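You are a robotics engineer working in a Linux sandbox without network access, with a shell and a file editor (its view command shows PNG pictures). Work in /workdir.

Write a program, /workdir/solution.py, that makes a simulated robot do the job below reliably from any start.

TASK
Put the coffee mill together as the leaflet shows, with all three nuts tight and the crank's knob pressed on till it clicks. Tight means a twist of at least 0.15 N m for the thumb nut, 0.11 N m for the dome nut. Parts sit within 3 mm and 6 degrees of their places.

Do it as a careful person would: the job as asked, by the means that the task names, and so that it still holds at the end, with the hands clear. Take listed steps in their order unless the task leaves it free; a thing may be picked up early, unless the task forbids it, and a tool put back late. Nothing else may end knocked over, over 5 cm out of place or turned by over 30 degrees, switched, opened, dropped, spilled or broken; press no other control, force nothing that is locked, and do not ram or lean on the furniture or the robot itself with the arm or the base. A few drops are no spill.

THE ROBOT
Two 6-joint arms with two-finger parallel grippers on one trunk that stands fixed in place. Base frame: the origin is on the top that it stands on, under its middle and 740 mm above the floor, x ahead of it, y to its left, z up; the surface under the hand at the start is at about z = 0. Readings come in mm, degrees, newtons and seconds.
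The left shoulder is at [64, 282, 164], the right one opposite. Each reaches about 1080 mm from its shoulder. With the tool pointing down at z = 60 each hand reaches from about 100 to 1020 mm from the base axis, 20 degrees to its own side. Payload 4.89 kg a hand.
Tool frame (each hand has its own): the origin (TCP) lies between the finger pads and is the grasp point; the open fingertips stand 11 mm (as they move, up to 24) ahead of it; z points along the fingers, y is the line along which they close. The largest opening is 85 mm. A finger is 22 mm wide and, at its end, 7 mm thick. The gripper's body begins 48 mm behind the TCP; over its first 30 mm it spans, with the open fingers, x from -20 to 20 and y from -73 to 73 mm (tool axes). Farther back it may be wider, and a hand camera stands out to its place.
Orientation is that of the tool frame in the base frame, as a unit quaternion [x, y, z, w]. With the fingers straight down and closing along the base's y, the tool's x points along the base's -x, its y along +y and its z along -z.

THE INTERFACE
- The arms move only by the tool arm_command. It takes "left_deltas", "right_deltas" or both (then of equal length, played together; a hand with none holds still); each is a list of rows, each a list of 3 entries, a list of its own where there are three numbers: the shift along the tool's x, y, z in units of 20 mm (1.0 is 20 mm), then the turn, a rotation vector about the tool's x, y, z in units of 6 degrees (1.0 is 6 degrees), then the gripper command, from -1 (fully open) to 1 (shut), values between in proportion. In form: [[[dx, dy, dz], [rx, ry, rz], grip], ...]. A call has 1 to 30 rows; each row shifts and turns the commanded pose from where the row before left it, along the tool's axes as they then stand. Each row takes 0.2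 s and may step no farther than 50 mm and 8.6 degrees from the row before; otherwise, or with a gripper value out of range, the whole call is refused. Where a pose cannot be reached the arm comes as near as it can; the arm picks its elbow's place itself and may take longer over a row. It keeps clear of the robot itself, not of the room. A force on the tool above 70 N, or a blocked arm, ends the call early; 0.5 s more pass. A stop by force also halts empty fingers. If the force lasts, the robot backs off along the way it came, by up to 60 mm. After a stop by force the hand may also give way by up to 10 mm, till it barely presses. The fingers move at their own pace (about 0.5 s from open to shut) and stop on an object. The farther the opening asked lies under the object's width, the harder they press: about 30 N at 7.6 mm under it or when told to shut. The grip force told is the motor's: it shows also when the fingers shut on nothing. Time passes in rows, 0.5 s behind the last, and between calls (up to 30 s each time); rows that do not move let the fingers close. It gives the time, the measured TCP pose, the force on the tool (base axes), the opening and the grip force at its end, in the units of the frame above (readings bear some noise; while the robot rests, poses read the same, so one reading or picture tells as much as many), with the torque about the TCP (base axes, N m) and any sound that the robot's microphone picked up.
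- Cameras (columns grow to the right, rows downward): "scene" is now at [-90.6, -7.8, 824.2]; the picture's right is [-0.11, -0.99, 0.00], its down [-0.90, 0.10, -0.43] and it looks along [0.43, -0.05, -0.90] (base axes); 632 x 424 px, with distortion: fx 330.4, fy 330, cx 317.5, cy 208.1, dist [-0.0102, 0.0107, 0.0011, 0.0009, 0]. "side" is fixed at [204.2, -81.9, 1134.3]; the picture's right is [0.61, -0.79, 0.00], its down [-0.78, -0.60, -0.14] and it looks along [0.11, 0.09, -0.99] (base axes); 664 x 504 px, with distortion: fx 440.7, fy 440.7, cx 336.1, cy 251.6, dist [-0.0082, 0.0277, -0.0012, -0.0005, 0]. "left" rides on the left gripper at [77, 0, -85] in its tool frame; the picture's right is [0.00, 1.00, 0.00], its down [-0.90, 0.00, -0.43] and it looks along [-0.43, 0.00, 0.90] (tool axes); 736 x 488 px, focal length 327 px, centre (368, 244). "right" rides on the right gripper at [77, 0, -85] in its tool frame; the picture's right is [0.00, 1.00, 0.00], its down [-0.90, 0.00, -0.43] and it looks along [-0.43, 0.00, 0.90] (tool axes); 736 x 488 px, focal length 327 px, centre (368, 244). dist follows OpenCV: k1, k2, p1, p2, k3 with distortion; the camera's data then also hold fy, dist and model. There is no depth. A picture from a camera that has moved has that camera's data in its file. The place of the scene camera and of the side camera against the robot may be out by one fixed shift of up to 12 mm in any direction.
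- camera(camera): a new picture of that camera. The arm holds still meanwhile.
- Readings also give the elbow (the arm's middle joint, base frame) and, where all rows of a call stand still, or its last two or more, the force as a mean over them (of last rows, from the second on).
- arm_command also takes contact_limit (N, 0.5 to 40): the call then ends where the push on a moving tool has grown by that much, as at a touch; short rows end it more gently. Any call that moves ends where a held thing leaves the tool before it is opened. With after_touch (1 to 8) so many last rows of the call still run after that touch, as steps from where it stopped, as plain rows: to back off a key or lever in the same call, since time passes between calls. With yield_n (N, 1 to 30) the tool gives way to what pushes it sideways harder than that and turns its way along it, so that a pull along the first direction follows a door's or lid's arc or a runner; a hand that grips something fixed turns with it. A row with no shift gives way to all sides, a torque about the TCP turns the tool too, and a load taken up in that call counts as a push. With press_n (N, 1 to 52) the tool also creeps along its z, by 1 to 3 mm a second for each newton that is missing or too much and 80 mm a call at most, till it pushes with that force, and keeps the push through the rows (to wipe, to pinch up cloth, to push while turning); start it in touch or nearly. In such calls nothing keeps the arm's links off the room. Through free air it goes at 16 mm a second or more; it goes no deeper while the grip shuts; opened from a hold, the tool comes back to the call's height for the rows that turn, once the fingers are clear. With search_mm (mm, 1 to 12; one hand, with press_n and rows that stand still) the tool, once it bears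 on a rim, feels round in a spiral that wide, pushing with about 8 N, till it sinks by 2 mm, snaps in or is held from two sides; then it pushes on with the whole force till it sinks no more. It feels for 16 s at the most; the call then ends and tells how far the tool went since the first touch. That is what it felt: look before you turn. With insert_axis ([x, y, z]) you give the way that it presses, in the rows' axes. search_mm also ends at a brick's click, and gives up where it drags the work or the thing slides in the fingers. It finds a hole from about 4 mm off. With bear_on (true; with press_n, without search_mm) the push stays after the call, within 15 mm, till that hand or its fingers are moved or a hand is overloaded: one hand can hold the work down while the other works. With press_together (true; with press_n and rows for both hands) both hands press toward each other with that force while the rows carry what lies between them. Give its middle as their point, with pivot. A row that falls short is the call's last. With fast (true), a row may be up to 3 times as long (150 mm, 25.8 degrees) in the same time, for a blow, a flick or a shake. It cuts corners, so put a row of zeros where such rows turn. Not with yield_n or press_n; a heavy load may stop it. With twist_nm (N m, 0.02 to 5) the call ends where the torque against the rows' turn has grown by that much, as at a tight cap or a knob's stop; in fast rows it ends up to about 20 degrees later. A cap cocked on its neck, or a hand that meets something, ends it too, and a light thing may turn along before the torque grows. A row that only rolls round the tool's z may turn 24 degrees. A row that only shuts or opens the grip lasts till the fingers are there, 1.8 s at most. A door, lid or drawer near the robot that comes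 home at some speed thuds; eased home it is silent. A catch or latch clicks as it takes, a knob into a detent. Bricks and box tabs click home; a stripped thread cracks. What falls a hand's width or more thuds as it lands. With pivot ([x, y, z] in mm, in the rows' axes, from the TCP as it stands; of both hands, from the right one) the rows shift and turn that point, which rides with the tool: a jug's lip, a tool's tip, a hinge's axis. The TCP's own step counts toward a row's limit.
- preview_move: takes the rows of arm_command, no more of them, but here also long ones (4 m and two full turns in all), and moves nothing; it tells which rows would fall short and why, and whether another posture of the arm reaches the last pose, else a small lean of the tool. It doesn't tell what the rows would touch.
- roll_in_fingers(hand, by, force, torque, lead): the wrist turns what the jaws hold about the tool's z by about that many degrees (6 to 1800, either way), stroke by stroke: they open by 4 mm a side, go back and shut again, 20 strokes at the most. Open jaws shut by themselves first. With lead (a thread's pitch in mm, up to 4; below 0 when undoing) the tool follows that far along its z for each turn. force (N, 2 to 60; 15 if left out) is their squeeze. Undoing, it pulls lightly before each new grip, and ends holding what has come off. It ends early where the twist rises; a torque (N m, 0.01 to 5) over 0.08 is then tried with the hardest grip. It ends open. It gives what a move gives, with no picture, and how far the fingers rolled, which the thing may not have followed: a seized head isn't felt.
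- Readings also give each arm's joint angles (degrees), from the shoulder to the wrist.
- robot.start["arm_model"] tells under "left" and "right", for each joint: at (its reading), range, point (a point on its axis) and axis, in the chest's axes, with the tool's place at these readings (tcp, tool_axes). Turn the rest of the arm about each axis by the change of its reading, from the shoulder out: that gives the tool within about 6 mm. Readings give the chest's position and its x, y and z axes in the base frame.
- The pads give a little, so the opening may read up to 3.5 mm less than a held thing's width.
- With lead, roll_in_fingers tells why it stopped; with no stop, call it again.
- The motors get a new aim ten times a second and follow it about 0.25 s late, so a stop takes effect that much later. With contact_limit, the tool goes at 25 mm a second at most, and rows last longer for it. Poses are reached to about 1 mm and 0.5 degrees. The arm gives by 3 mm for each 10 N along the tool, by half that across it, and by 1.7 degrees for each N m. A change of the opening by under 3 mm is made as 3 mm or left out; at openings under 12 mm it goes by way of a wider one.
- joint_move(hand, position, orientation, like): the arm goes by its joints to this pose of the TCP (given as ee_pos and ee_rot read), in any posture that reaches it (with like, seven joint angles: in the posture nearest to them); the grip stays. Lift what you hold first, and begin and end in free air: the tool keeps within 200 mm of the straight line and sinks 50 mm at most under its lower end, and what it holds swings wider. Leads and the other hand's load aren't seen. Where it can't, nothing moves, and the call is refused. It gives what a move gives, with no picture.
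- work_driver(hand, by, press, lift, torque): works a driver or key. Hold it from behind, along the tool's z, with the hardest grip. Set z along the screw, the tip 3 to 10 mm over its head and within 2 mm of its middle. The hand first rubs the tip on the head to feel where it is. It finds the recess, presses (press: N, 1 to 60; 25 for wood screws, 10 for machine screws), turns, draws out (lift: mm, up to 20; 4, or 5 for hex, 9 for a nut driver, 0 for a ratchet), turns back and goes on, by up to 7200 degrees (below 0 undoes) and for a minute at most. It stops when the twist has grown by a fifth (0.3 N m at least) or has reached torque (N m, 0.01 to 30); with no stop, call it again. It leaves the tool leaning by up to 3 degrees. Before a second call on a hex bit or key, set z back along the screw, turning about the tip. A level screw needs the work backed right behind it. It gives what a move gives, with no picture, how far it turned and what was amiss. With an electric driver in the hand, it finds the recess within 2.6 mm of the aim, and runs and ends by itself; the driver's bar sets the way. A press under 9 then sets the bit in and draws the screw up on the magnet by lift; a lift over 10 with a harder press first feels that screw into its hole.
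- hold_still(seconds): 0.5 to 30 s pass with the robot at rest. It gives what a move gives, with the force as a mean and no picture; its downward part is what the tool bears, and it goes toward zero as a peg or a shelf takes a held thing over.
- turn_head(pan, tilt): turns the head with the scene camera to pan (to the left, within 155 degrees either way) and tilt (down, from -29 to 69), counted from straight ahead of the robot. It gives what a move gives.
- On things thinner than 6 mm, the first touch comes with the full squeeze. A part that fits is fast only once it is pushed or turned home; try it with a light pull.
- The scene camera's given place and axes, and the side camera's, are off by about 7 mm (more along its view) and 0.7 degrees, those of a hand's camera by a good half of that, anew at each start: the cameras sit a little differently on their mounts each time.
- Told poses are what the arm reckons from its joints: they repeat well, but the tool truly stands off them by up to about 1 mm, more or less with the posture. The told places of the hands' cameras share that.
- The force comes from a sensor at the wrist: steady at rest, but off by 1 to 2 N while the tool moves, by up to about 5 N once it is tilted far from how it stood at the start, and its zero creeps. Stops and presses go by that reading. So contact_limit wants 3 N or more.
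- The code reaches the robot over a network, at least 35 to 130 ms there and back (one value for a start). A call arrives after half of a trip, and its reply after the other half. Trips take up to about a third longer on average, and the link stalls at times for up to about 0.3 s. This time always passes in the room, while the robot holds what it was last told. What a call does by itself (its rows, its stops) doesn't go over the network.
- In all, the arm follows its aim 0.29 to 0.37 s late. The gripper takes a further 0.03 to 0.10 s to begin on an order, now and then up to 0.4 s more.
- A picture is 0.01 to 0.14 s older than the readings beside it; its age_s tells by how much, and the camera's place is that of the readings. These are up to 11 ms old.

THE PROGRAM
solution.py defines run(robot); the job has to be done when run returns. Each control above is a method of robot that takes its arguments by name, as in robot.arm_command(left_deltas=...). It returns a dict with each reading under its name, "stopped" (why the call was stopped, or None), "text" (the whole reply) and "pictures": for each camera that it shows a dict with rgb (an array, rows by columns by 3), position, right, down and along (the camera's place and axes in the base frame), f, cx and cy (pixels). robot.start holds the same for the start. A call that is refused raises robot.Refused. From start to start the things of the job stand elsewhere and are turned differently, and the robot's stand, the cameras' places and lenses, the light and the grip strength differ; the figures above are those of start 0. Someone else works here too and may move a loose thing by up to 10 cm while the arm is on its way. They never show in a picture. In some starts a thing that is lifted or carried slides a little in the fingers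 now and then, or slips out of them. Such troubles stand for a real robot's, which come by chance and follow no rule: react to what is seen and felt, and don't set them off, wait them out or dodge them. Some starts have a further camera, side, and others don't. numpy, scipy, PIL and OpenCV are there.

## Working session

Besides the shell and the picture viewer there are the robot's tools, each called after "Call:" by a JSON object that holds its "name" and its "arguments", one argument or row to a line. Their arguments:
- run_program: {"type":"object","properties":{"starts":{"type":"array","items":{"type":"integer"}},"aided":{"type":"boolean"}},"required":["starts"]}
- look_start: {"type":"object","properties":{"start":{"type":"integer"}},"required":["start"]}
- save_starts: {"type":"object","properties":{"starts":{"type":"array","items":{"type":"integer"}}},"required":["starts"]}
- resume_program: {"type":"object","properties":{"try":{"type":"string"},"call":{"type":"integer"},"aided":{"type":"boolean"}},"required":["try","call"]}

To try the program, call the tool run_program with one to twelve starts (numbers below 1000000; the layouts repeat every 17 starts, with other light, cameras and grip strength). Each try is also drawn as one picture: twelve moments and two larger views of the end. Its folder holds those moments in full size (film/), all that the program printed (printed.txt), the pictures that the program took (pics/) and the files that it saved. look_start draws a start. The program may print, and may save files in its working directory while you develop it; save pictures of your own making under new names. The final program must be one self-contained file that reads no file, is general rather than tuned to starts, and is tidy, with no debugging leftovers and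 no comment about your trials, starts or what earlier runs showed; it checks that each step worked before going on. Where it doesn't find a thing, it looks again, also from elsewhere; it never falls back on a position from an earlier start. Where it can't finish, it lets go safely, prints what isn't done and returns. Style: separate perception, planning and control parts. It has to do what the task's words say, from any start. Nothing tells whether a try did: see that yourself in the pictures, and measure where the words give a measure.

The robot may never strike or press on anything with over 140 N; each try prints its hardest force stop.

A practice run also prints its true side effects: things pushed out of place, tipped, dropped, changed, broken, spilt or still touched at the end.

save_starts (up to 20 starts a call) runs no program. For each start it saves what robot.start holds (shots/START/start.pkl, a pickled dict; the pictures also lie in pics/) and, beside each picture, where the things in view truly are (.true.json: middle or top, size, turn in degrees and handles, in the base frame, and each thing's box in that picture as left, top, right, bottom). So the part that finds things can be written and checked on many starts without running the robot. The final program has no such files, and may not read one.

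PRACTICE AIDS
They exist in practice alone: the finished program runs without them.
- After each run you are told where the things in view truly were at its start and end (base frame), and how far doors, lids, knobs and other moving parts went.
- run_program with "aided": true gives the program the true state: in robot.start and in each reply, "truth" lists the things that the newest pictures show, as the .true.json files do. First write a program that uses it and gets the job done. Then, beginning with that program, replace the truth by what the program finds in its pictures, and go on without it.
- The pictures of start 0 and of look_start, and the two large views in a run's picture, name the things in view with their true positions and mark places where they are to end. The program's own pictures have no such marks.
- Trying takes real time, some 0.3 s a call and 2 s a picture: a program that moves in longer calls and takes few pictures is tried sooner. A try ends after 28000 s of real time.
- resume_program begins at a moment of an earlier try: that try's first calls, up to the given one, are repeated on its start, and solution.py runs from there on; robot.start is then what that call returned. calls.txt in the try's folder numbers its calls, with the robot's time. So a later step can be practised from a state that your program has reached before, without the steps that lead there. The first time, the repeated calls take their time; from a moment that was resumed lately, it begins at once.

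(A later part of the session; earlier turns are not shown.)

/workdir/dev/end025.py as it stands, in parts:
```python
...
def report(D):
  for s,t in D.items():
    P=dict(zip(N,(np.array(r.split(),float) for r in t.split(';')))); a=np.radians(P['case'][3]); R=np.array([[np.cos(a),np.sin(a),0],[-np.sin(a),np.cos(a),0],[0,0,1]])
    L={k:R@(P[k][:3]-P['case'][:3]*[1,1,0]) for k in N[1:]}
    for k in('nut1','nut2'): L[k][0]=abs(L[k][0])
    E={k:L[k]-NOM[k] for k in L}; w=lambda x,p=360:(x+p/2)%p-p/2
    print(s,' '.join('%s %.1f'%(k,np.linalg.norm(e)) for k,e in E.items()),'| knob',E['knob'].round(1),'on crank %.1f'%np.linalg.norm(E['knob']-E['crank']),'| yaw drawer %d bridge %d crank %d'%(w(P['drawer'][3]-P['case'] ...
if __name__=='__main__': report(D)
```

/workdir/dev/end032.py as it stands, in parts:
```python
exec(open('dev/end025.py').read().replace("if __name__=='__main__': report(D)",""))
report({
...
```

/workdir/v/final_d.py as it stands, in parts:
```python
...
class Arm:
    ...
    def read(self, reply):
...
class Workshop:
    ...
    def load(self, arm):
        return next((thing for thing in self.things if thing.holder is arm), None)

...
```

View /workdir/runs/032_start304/film.png

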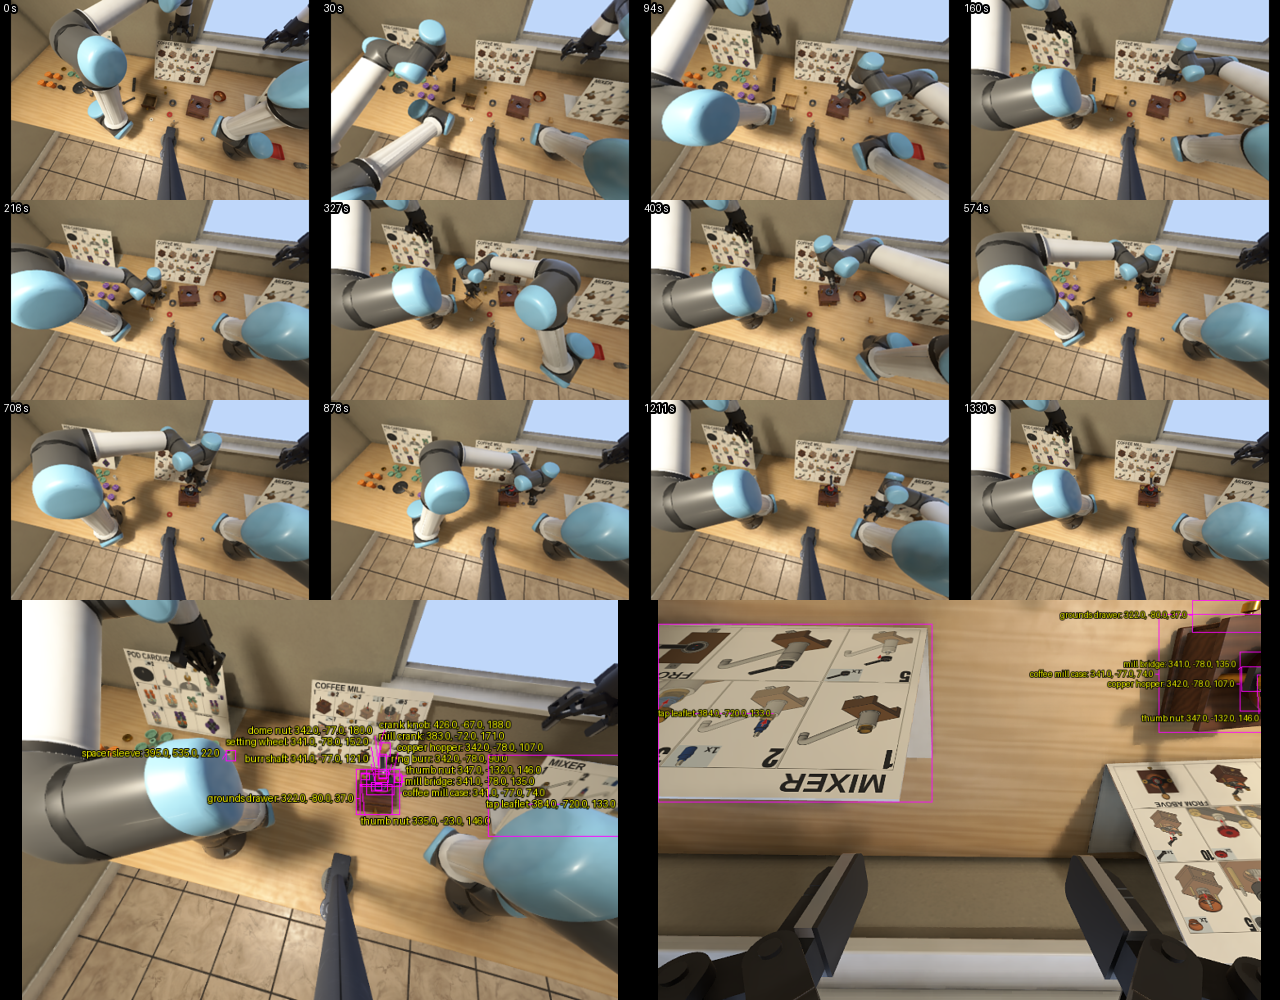

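Call:
{"name": "run_program", "arguments": {
  "starts": [312,313,314,315,316]
}}

```text
start 312: the program ran to its end; ended at 992 s after 392 calls; force stops 0; side effects: none; picture: runs/033_start312/film.png
truly, at the start (base frame, mm): coffee mill case middle [405.0, 19.0, 74.0], turned -75.0 degrees; grounds drawer middle [169.0, 89.0, 23.0], turned -85.0 degrees; burr shaft middle [465.0, -112.0, 58.0], turned -128.0 degrees; ring burr middle [538.0, -253.0, 10.0], turned -91.0 degrees; copper hopper middle [100.0, -198.0, 20.0], turned -132.0 degrees; mill bridge middle [485.0, 332.0, 5.0], turned -31.0 degrees; nylon bush middle [226.0, 264.0, 5.0], turned -117.0 degrees; setting wheel middle [163.0, -13.0, 4.0], turned -104.0 degrees; mill crank middle [429.0, 181.0, 13.0], turned -96.0 degrees; thumb nut middle [328.0, 148.0, 7.0], turned -72.0 degrees; thumb nut middle [211.0, 402.0, 7.0], turned 88.0 degrees; dome nut middle [278.0, -127.0, 10.0], turned 102.0 degrees; crank knob middle [442.0, -326.0, 15.0], turned -3.0 degrees; mill leaflet middle [616.0, 48.0, 133.0], turned -89.0 degrees
truly, at the end (base frame, mm): coffee mill case middle [408.0, 18.0, 74.0], turned -79.0 degrees; grounds drawer middle [389.0, 14.0, 37.0], turned -79.0 degrees; burr shaft middle [408.0, 18.0, 121.0], turned 4.0 degrees; ring burr middle [408.0, 18.0, 90.0], turned -94.0 degrees; copper hopper middle [408.0, 19.0, 107.0], turned 160.0 degrees; mill bridge middle [407.0, 17.0, 134.0], turned -79.0 degrees; nylon bush middle [408.0, 18.0, 143.0], turned -145.0 degrees; setting wheel middle [408.0, 18.0, 152.0], turned -65.0 degrees; mill crank middle [449.0, 26.0, 171.0], turned 11.0 degrees; thumb nut middle [397.0, 72.0, 146.0], turned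 131.0 degrees; thumb nut middle [418.0, -35.0, 146.0], turned -142.0 degrees; dome nut middle [408.0, 18.0, 180.0], turned 158.0 degrees; crank knob middle [491.0, 34.0, 189.0], turned -78.0 degrees; espresso coffee pod middle [345.0, 483.0, 22.0], turned -64.0 degrees; spacer sleeve middle [445.0, 535.0, 22.0], turned 90.0 degrees; espresso coffee pod middle [345.0, 565.0, 22.0], turned -81.0 degrees
Trying again: the ring burr is no longer in its place.
The coffee mill is put together.

start 313: the program ran to its end; ended at 1160 s after 443 calls; force stops 0; side effects: none; picture: runs/033_start313/film.png
truly, at the start (base frame, mm): coffee mill case middle [259.0, -37.0, 74.0], turned -81.0 degrees; grounds drawer middle [462.0, 380.0, 23.0], turned 65.0 degrees; burr shaft middle [194.0, -274.0, 10.0], turned 94.0 degrees; ring burr middle [118.0, -32.0, 10.0], turned -25.0 degrees; copper hopper middle [219.0, 137.0, 20.0], turned -171.0 degrees; mill bridge middle [422.0, 197.0, 5.0], turned -95.0 degrees; nylon bush middle [305.0, 95.0, 5.0], turned 106.0 degrees; setting wheel middle [268.0, -306.0, 4.0], turned -108.0 degrees; mill crank middle [229.0, 286.0, 13.0], turned 120.0 degrees; thumb nut middle [265.0, 390.0, 7.0], turned -38.0 degrees; thumb nut middle [28.0, 91.0, 7.0], turned 107.0 degrees; dome nut middle [184.0, -229.0, 10.0], turned -141.0 degrees; crank knob middle [394.0, -93.0, 15.0], turned 5.0 degrees; mill leaflet middle [562.0, 34.0, 133.0], turned -90.0 degrees; spacer sleeve middle [395.0, 535.0, 22.0], turned 90.0 degrees
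truly, at the end (base frame, mm): coffee mill case middle [280.0, -12.0, 74.0], turned 5.0 degrees; grounds drawer middle [282.0, -31.0, 37.0], turned 5.0 degrees; burr shaft middle [280.0, -12.0, 121.0], turned 179.0 degrees; ring burr middle [280.0, -12.0, 90.0], turned 10.0 degrees; copper hopper middle [281.0, -11.0, 107.0], turned -111.0 degrees; mill bridge middle [280.0, -13.0, 134.0], turned 5.0 degrees; nylon bush middle [280.0, -12.0, 143.0], turned 82.0 degrees; setting wheel middle [280.0, -12.0, 152.0], turned -136.0 degrees; mill crank middle [277.0, 30.0, 171.0], turned 95.0 degrees; thumb nut middle [335.0, -7.0, 146.0], turned -8.0 degrees; thumb nut middle [225.0, -17.0, 146.0], turned -60.0 degrees; dome nut middle [280.0, -12.0, 180.0], turned 19.0 degrees; crank knob middle [273.0, 73.0, 188.0], turned 0.0 degrees; spacer sleeve middle [395.0, 535.0, 22.0], turned 90.0 degrees; espresso coffee pod middle [295.0, 483.0, 22.0], turned -64.0 degrees; tap leaflet middle [384.0, -720.0, 133.0], turned -90.0 degrees
Trying again: the drawer is no longer in its place.
The coffee mill is put together.

start 314: the program ran to its end; ended at 1201 s after 447 calls; force stops 0; side effects: none; picture: runs/033_start314/film.png
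truly, at the start (base frame, mm): coffee mill case middle [321.0, -197.0, 74.0], turned -38.0 degrees; grounds drawer middle [279.0, 180.0, 23.0], turned 172.0 degrees; burr shaft middle [188.0, -138.0, 58.0], turned -114.0 degrees; ring burr middle [118.0, -282.0, 10.0], turned 62.0 degrees; copper hopper middle [214.0, -440.0, 20.0], turned 61.0 degrees; mill bridge middle [317.0, 288.0, 5.0], turned -5.0 degrees; nylon bush middle [167.0, 108.0, 5.0], turned 12.0 degrees; setting wheel middle [94.0, -121.0, 4.0], turned -67.0 degrees; mill crank middle [91.0, 205.0, 13.0], turned 122.0 degrees; thumb nut middle [375.0, 203.0, 7.0], turned -4.0 degrees; thumb nut middle [315.0, -11.0, 7.0], turned -12.0 degrees; dome nut middle [298.0, 62.0, 10.0], turned 133.0 degrees; crank knob middle [439.0, -410.0, 15.0], turned 136.0 degrees; mill leaflet middle [553.0, -58.0, 133.0], turned -96.0 degrees; tap leaflet middle [384.0, -770.0, 133.0], turned -90.0 degrees
truly, at the end (base frame, mm): coffee mill case middle [339.0, -31.0, 74.0], turned 10.0 degrees; grounds drawer middle [342.0, -50.0, 37.0], turned 9.0 degrees; burr shaft middle [339.0, -32.0, 121.0], turned -177.0 degrees; ring burr middle [338.0, -31.0, 90.0], turned -18.0 degrees; copper hopper middle [338.0, -31.0, 107.0], turned 125.0 degrees; mill bridge middle [339.0, -32.0, 134.0], turned 10.0 degrees; nylon bush middle [339.0, -32.0, 143.0], turned -30.0 degrees; setting wheel middle [339.0, -31.0, 152.0], turned -88.0 degrees; mill crank middle [332.0, 10.0, 171.0], turned 100.0 degrees; thumb nut middle [393.0, -22.0, 146.0], turned 166.0 degrees; thumb nut middle [285.0, -41.0, 146.0], turned 57.0 degrees; dome nut middle [339.0, -31.0, 180.0], turned 28.0 degrees; crank knob middle [324.0, 53.0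, 188.0], turned -57.0 degrees; spacer sleeve middle [395.0, 485.0, 22.0], turned 90.0 degrees; espresso coffee pod middle [295.0, 433.0, 22.0], turned -64.0 degrees; espresso coffee pod middle [295.0, 515.0, 22.0], turned -81.0 degrees
Trying again: the case slipped out of the fingers.
Trying again: the dome nut slipped out of the fingers.
The coffee mill is put together.

start 315: the program ran to its end; ended at 981 s after 376 calls; force stops 0; side effects: none; picture: runs/033_start315/film.png
truly, at the start (base frame, mm): coffee mill case middle [326.0, -39.0, 74.0], turned 90.0 degrees; grounds drawer middle [322.0, 106.0, 23.0], turned -85.0 degrees; burr shaft middle [205.0, 22.0, 58.0], turned 46.0 degrees; ring burr middle [288.0, -220.0, 10.0], turned 172.0 degrees; copper hopper middle [415.0, -206.0, 20.0], turned 145.0 degrees; mill bridge middle [498.0, 339.0, 5.0], turned -4.0 degrees; nylon bush middle [188.0, 108.0, 5.0], turned 59.0 degrees; setting wheel middle [186.0, -327.0, 4.0], turned -143.0 degrees; mill crank middle [448.0, 1.0, 13.0], turned 117.0 degrees; thumb nut middle [400.0, 269.0, 7.0], turned -143.0 degrees; thumb nut middle [390.0, 207.0, 7.0], turned -119.0 degrees; dome nut middle [145.0, -258.0, 10.0], turned -165.0 degrees; crank knob middle [383.0, -411.0, 15.0], turned -89.0 degrees; mill leaflet middle [611.0, 2.0, 133.0], turned -93.0 degrees; espresso coffee pod middle [345.0, 433.0, 22.0], turned -64.0 degrees; spacer sleeve middle [445.0, 485.0, 22.0], turned 90.0 degrees
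truly, at the end (base frame, mm): coffee mill case middle [338.0, -61.0, 74.0], turned 180.0 degrees; grounds drawer middle [338.0, -42.0, 37.0], turned 180.0 degrees; burr shaft middle [338.0, -61.0, 121.0], turned -6.0 degrees; ring burr middle [338.0, -62.0, 90.0], turned 171.0 degrees; copper hopper middle [339.0, -62.0, 107.0], turned 154.0 degrees; mill bridge middle [338.0, -61.0, 135.0], turned 0.0 degrees; nylon bush middle [338.0, -61.0, 143.0], turned 15.0 degrees; setting wheel middle [338.0, -61.0, 152.0], turned -125.0 degrees; mill crank middle [339.0, -103.0, 171.0], turned -90.0 degrees; thumb nut middle [283.0, -61.0, 146.0], turned -59.0 degrees; thumb nut middle [393.0, -62.0, 146.0], turned -53.0 degrees; dome nut middle [339.0, -62.0, 180.0], turned -169.0 degrees; crank knob middle [339.0, -147.0, 188.0], turned -68.0 degrees; spacer sleeve middle [445.0, 485.0, 22.0], turned 90.0 degrees; espresso coffee pod middle [345.0, 433.0, 22.0], turned -64.0 degrees; espresso coffee pod middle [345.0, 515.0, 22.0], turned -81.0 degrees
The coffee mill is put together.

start 316: the program ran to its end; ended at 933 s after 363 calls; force stops 0; side effects: none; picture: runs/033_start316/film.png
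truly, at the start (base frame, mm): coffee mill case middle [168.0, -68.0, 74.0], turned -2.0 degrees; grounds drawer middle [157.0, 144.0, 23.0], turned 38.0 degrees; burr shaft middle [249.0, -245.0, 58.0], turned 87.0 degrees; ring burr middle [315.0, -289.0, 10.0], turned 7.0 degrees; copper hopper middle [387.0, -12.0, 20.0], turned 100.0 degrees; mill bridge middle [447.0, 211.0, 5.0], turned 94.0 degrees; nylon bush middle [396.0, 95.0, 5.0], turned -79.0 degrees; setting wheel middle [168.0, -352.0, 4.0], turned 19.0 degrees; mill crank middle [209.0, 310.0, 13.0], turned -48.0 degrees; thumb nut middle [334.0, 155.0, 7.0], turned 16.0 degrees; thumb nut middle [528.0, 244.0, 7.0], turned -11.0 degrees; dome nut middle [483.0, -48.0, 10.0], turned -20.0 degrees; crank knob middle [387.0, -406.0, 15.0], turned -174.0 degrees; mill leaflet middle [624.0, -44.0, 133.0], turned -89.0 degrees; tap leaflet middle [434.0, -770.0, 133.0], turned -90.0 degrees
truly, at the end (base frame, mm): coffee mill case middle [262.0, -80.0, 74.0], turned 37.0 degrees; grounds drawer middle [273.0, -95.0, 37.0], turned 37.0 degrees; burr shaft middle [262.0, -80.0, 121.0], turned -60.0 degrees; ring burr middle [262.0, -80.0, 90.0], turned -1.0 degrees; copper hopper middle [263.0, -79.0, 107.0], turned 85.0 degrees; mill bridge middle [263.0, -80.0, 134.0], turned 37.0 degrees; nylon bush middle [262.0, -80.0, 143.0], turned -115.0 degrees; setting wheel middle [262.0, -79.0, 152.0], turned 26.0 degrees; mill crank middle [237.0, -46.0, 171.0], turned 127.0 degrees; thumb nut middle [218.0, -112.0, 146.0], turned 155.0 degrees; thumb nut middle [306.0, -47.0, 146.0], turned 64.0 degrees; dome nut middle [261.0, -79.0, 180.0], turned -100.0 degrees; crank knob middle [211.0, -11.0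, 188.0], turned -65.0 degrees; spacer sleeve middle [445.0, 485.0, 22.0], turned 90.0 degrees; espresso coffee pod middle [345.0, 433.0, 22.0], turned -64.0 degrees; espresso coffee pod middle [345.0, 515.0, 22.0], turned -81.0 degrees
The coffee mill is put together.
```

```bash
cd /workdir && sed -n 40,75p runs/032_start301/calls.txt | tr '\n' ';'; echo; ls runs/032_start301/pics | head -70 | tr '\n' ' '; echo; for f in $(ls runs/032_start301/pics/*.json | sed -n 20,40p); do python3 -c "
import json,sys; d=json.load(open('$f')); print('$f'.split('/')[-1], [round(x) for x in d['position']], [round(x,2) for x in d['along']])"; done
```

```text
40 111.0 s camera;41 143.7 s arm_command;42 146.8 s arm_command;43 146.9 s camera;44 157.8 s arm_command;45 160.9 s arm_command;46 161.0 s camera;47 163.7 s arm_command;48 164.8 s arm_command;49 166.8 s arm_command;50 168.9 s arm_command;51 169.0 s camera;52 172.4 s arm_command;53 172.5 s camera;54 175.8 s arm_command;55 175.9 s camera;56 181.5 s arm_command;57 181.6 s camera;58 185.6 s arm_command;59 185.7 s camera;60 189.9 s arm_command;61 193.8 s arm_command;62 193.9 s camera;63 198.2 s arm_command;64 199.9 s arm_command;65 200.0 s camera;66 204.3 s arm_command;67 204.4 s camera;68 206.9 s arm_command;69 208.0 s arm_command;70 211.3 s arm_command;71 211.4 s camera;72 216.4 s arm_command;73 216.5 s camera;74 219.8 s arm_command;75 220.9 s arm_command;
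000_left.json 000_left.png 000_right.json 000_right.png 000_scene.json 000_scene.png 000_side.json 000_side.png 005_left.json 005_left.png 007_left.json 007_left.png 010_left.json 010_left.png 012_left.json 012_left.png 015_left.json 015_left.png 017_left.json 017_left.png 021_right.json 021_right.png 024_right.json 024_right.png 026_right.json 026_right.png 029_right.json 029_right.png 031_right.json 031_right.png 034_right.json 034_right.png 037_right.json 037_right.png 039_right.json 039_right.png 042_right.json 042_right.png 046_left.json 046_left.png 048_left.json 048_left.png 051_left.json 051_left.png 055_left.json 055_left.png 059_left.json 059_left.png 065_left.json 065_left.png 067_left.json 067_left.png 070_left.json 070_left.png 072_left.json 072_left.png 075_left.json 075_left.png 078_left.json 078_left.png 082_left.json 082_left.png 084_left.json 084_left.png 089_left.json 089_left.png 091_left.json 091_left.png 094_left.json 094_left.png 
046_left.json [444, 20, 296] [-0.15, -0.41, -0.9]
048_left.json [359, -3, 295] [0.33, -0.28, -0.9]
051_left.json [351, -91, 295] [0.37, 0.21, -0.9]
055_left.json [198, -96, 250] [0.42, 0.08, -0.9]
059_left.json [363, 77, 167] [0.23, 0.05, -0.97]
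065_left.json [315, 10, 340] [0.0, 0.0, -1.0]
067_left.json [425, 68, 339] [0.0, 0.0, -1.0]
070_left.json [315, 129, 340] [0.01, 0.0, -1.0]
072_left.json [340, -53, 335] [0.43, -0.01, -0.9]
075_left.json [196, -96, 249] [0.42, 0.08, -0.9]
078_left.json [476, -120, 256] [-0.09, 0.42, -0.91]
082_left.json [474, -120, 179] [-0.08, 0.42, -0.91]
084_left.json [295, -54, 204] [0.37, 0.21, -0.9]
089_left.json [264, 3, 334] [0.42, 0.1, -0.9]
091_left.json [370, 212, 194] [0.01, 0.09, -1.0]
094_left.json [372, 214, 142] [0.01, 0.08, -1.0]
098_left.json [279, 146, 339] [-0.0, 0.01, -1.0]
100_left.json [389, 206, 340] [-0.0, 0.01, -1.0]
102_left.json [262, 272, 339] [0.0, 0.0, -1.0]
105_left.json [264, 19, 335] [0.43, -0.0, -0.9]
107_left.json [451, -176, 249] [-0.21, 0.37, -0.9]
```

```bash
cd /workdir && cat > dev/end033.py <<'EOF'
exec(open('dev/end025.py').read().replace("if __name__=='__main__': report(D)",""))
report({
312:"408 18 74 -79;389 14 37 -79;408 18 121 0;408 18 90 0;408 19 107 0;407 17 134 -79;408 18 143 0;408 18 152 0;449 26 171 11;397 72 146 0;418 -35 146 0;408 18 180 0;491 34 189 0",
313:"280 -12 74 5;282 -31 37 5;280 -12 121 0;280 -12 90 0;281 -11 107 0;280 -13 134 5;280 -12 143 0;280 -12 152 0;277 30 171 95;335 -7 146 0;225 -17 146 0;280 -12 180 0;273 73 188 0",
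314:"339 -31 74 10;342 -50 37 9;339 -32 121 0;338 -31 90 0;338 -31 107 0;339 -32 134 10;339 -32 143 0;339 -31 152 0;332 10 171 100;393 -22 146 0;285 -41 146 0;339 -31 180 0;324 53 188 0",
315:"338 -61 74 180;338 -42 37 180;338 -61 121 0;338 -62 90 0;339 -62 107 0;338 -61 135 0;338 -61 143 0;338 -61 152 0;339 -103 171 -90;283 -61 146 0;393 -62 146 0;339 -62 180 0;339 -147 188 0",
316:"262 -80 74 37;273 -95 37 37;262 -80 121 0;262 -80 90 0;263 -79 107 0;263 -80 134 37;262 -80 143 0;262 -79 152 0;237 -46 171 127;218 -112 146 0;306 -47 146 0;261 -79 180 0;211 -11 188 0"})
EOF
python3 dev/end033.py; python3 - <<'EOF'
from PIL import Image
d='/workdir/runs/032_start301/pics/'
ims=[Image.open(d+n) for n in ('055_left.png','059_left.png','067_left.png','075_left.png')]
w,h=ims[0].size; o=Image.new('RGB',(2*w,2*h))
for k,i in enumerate(ims): o.paste(i,((k%2)*w,(k//2)*h))
o.save('/workdir/v/p301.png')
EOF
echo; cat runs/03[23]_start*/printed.txt | grep Trying | sed -E 's/the (thumb nut|dome nut|ring burr|[a-z]+) /X /' | sort | uniq -c; echo "tries with a slip: $(grep -l slipped runs/03[23]_start*/printed.txt | wc -l)"; echo "tries with any retry: $(grep -l Trying runs/03[23]_start*/printed.txt | wc -l)"; grep -c "put together" runs/03[23]_start*/printed.txt | grep -c ":1"
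```

```text
312 drawer 0.3 shaft 0.0 ring 0.0 hopper 1.0 bridge 1.5 bush 0.5 wheel 0.0 crank 0.3 nut1 0.5 nut2 1.1 dome 0.0 knob 0.5 | knob [ 0.1 -0.5  0. ] on crank 0.8 | yaw drawer 0 bridge 0 crank 0
313 drawer 0.4 shaft 0.0 ring 0.0 hopper 1.4 bridge 1.1 bush 0.5 wheel 0.0 crank 0.9 nut1 0.3 nut2 0.3 dome 0.0 knob 1.1 | knob [ 0.4  0.3 -1. ] on crank 1.1 | yaw drawer 0 bridge 0 crank 0
314 drawer 0.4 shaft 1.0 ring 1.0 hopper 1.0 bridge 1.1 bush 1.1 wheel 0.0 crank 0.2 nut1 0.6 nut2 0.5 dome 0.0 knob 1.1 | knob [-0.2  0.3 -1. ] on crank 1.1 | yaw drawer -1 bridge 0 crank 0
315 drawer 0.4 shaft 0.0 ring 1.0 hopper 1.4 bridge 0.5 bush 0.5 wheel 0.0 crank 1.1 nut1 0.0 nut2 1.0 dome 1.4 knob 1.7 | knob [-1.  1. -1.] on crank 1.1 | yaw drawer 0 bridge 0 crank 0
316 drawer 0.8 shaft 0.0 ring 0.0 hopper 1.4 bridge 1.1 bush 0.5 wheel 1.0 crank 0.9 nut1 1.1 nut2 0.1 dome 1.4 knob 1.5 | knob [ 0.8  0.8 -1. ] on crank 1.0 | yaw drawer 0 bridge 0 crank 0

      5 Trying again: X is no longer in its place.
      1 Trying again: X is not as it seemed: the fingers closed to 0.0 mm on it.
      1 Trying again: X is not free: the fingers do not get down to it.
     14 Trying again: X slipped out of the fingers.
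tries with a slip: 7
tries with any retry: 10
17
```

View /workdir/v/p301.png

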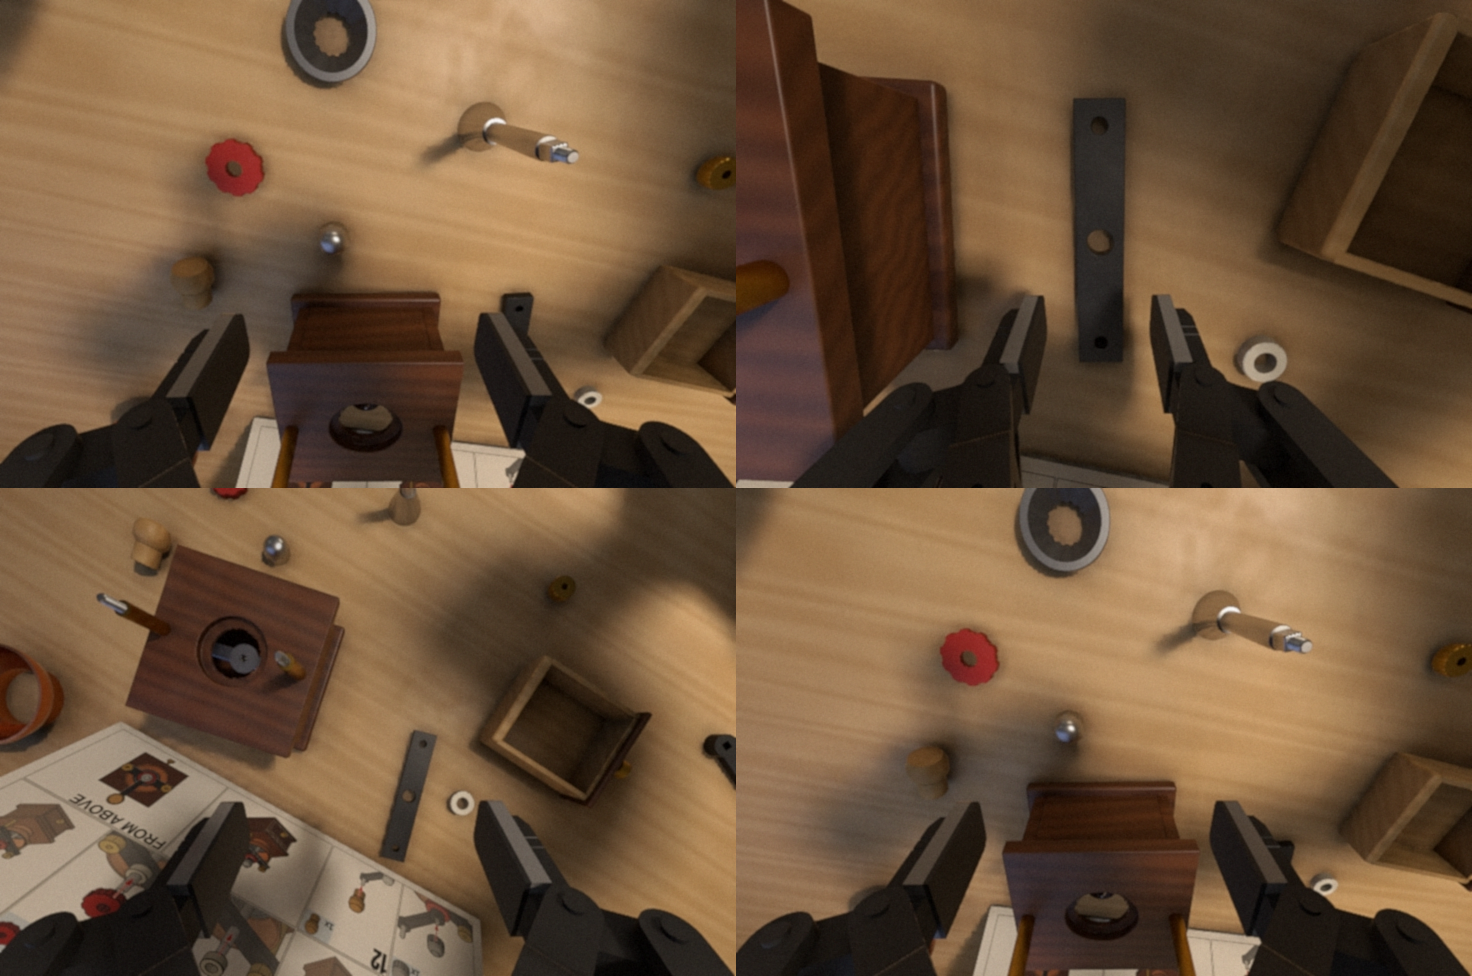

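View /workdir/runs/033_start314/film.png

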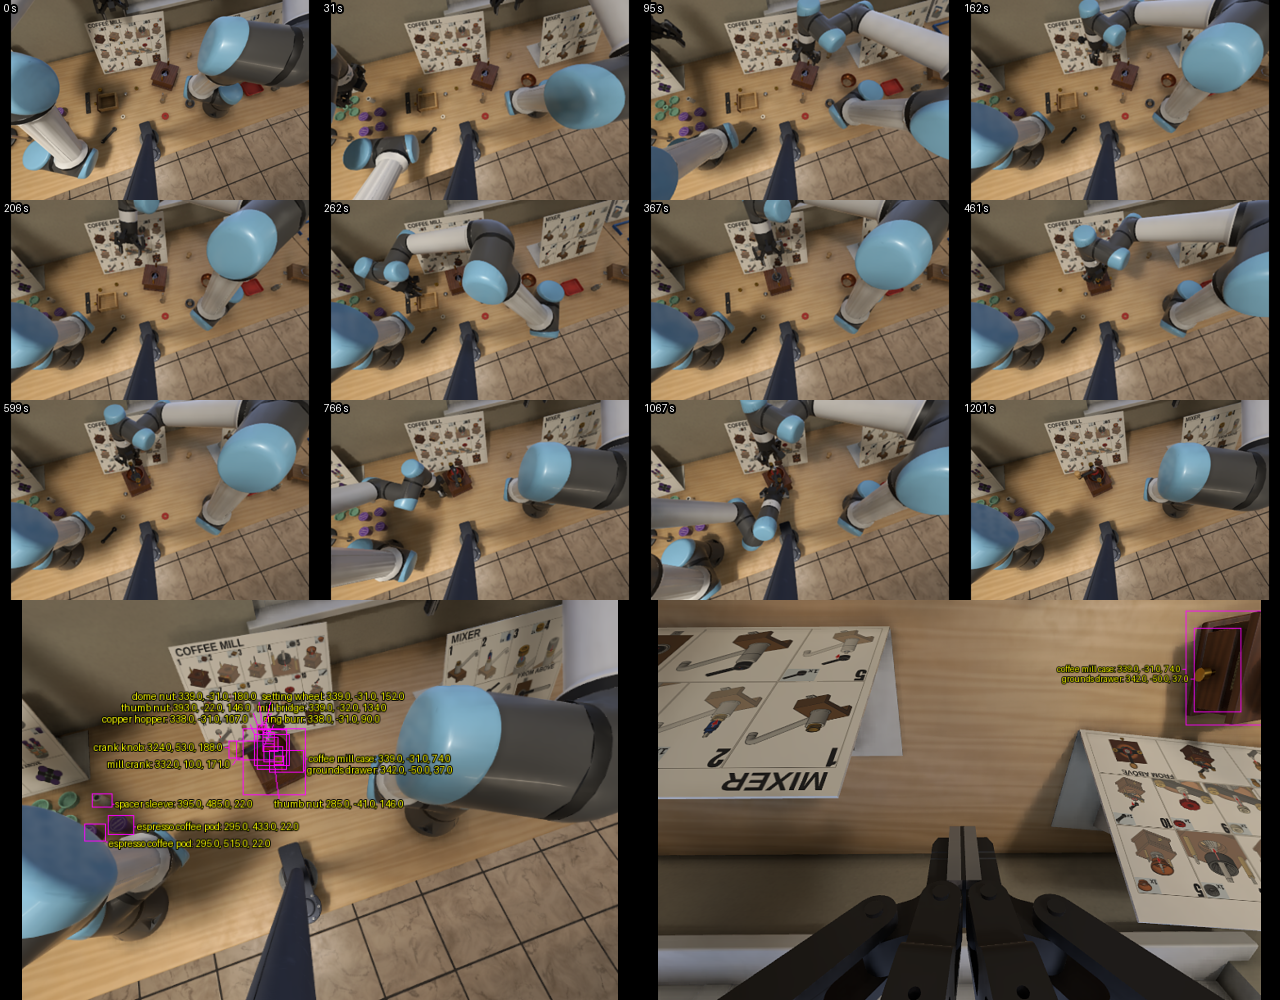

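```bash
cd /workdir && md5sum solution.py runs/03[23]_start*/solution.py | cut -d' ' -f1 | sort | uniq -c; wc -l solution.py; tail -14 solution.py; pgrep -fa "dev/"
```

```text
     18 224b47ee49b826972f660e5efb8c95c6
2542 solution.py
                    self.travel(arm, arm.parking, alone=False)


def run(robot):
    assembly = Assembly(robot)
    steps = assembly.steps()
    try:
        while steps:
            assembly.persist(steps[0][1])
            steps.pop(0)
        print("The coffee mill is put together.")
    except Exception as trouble:
        print(f"Stopped: {trouble}. Not done: " + "; ".join(name for name, _ in steps) + ".")
    assembly.let_go()
1093 bash /dev/fd/3
6582 bash /dev/fd/3
6583 bash /dev/fd/3
```

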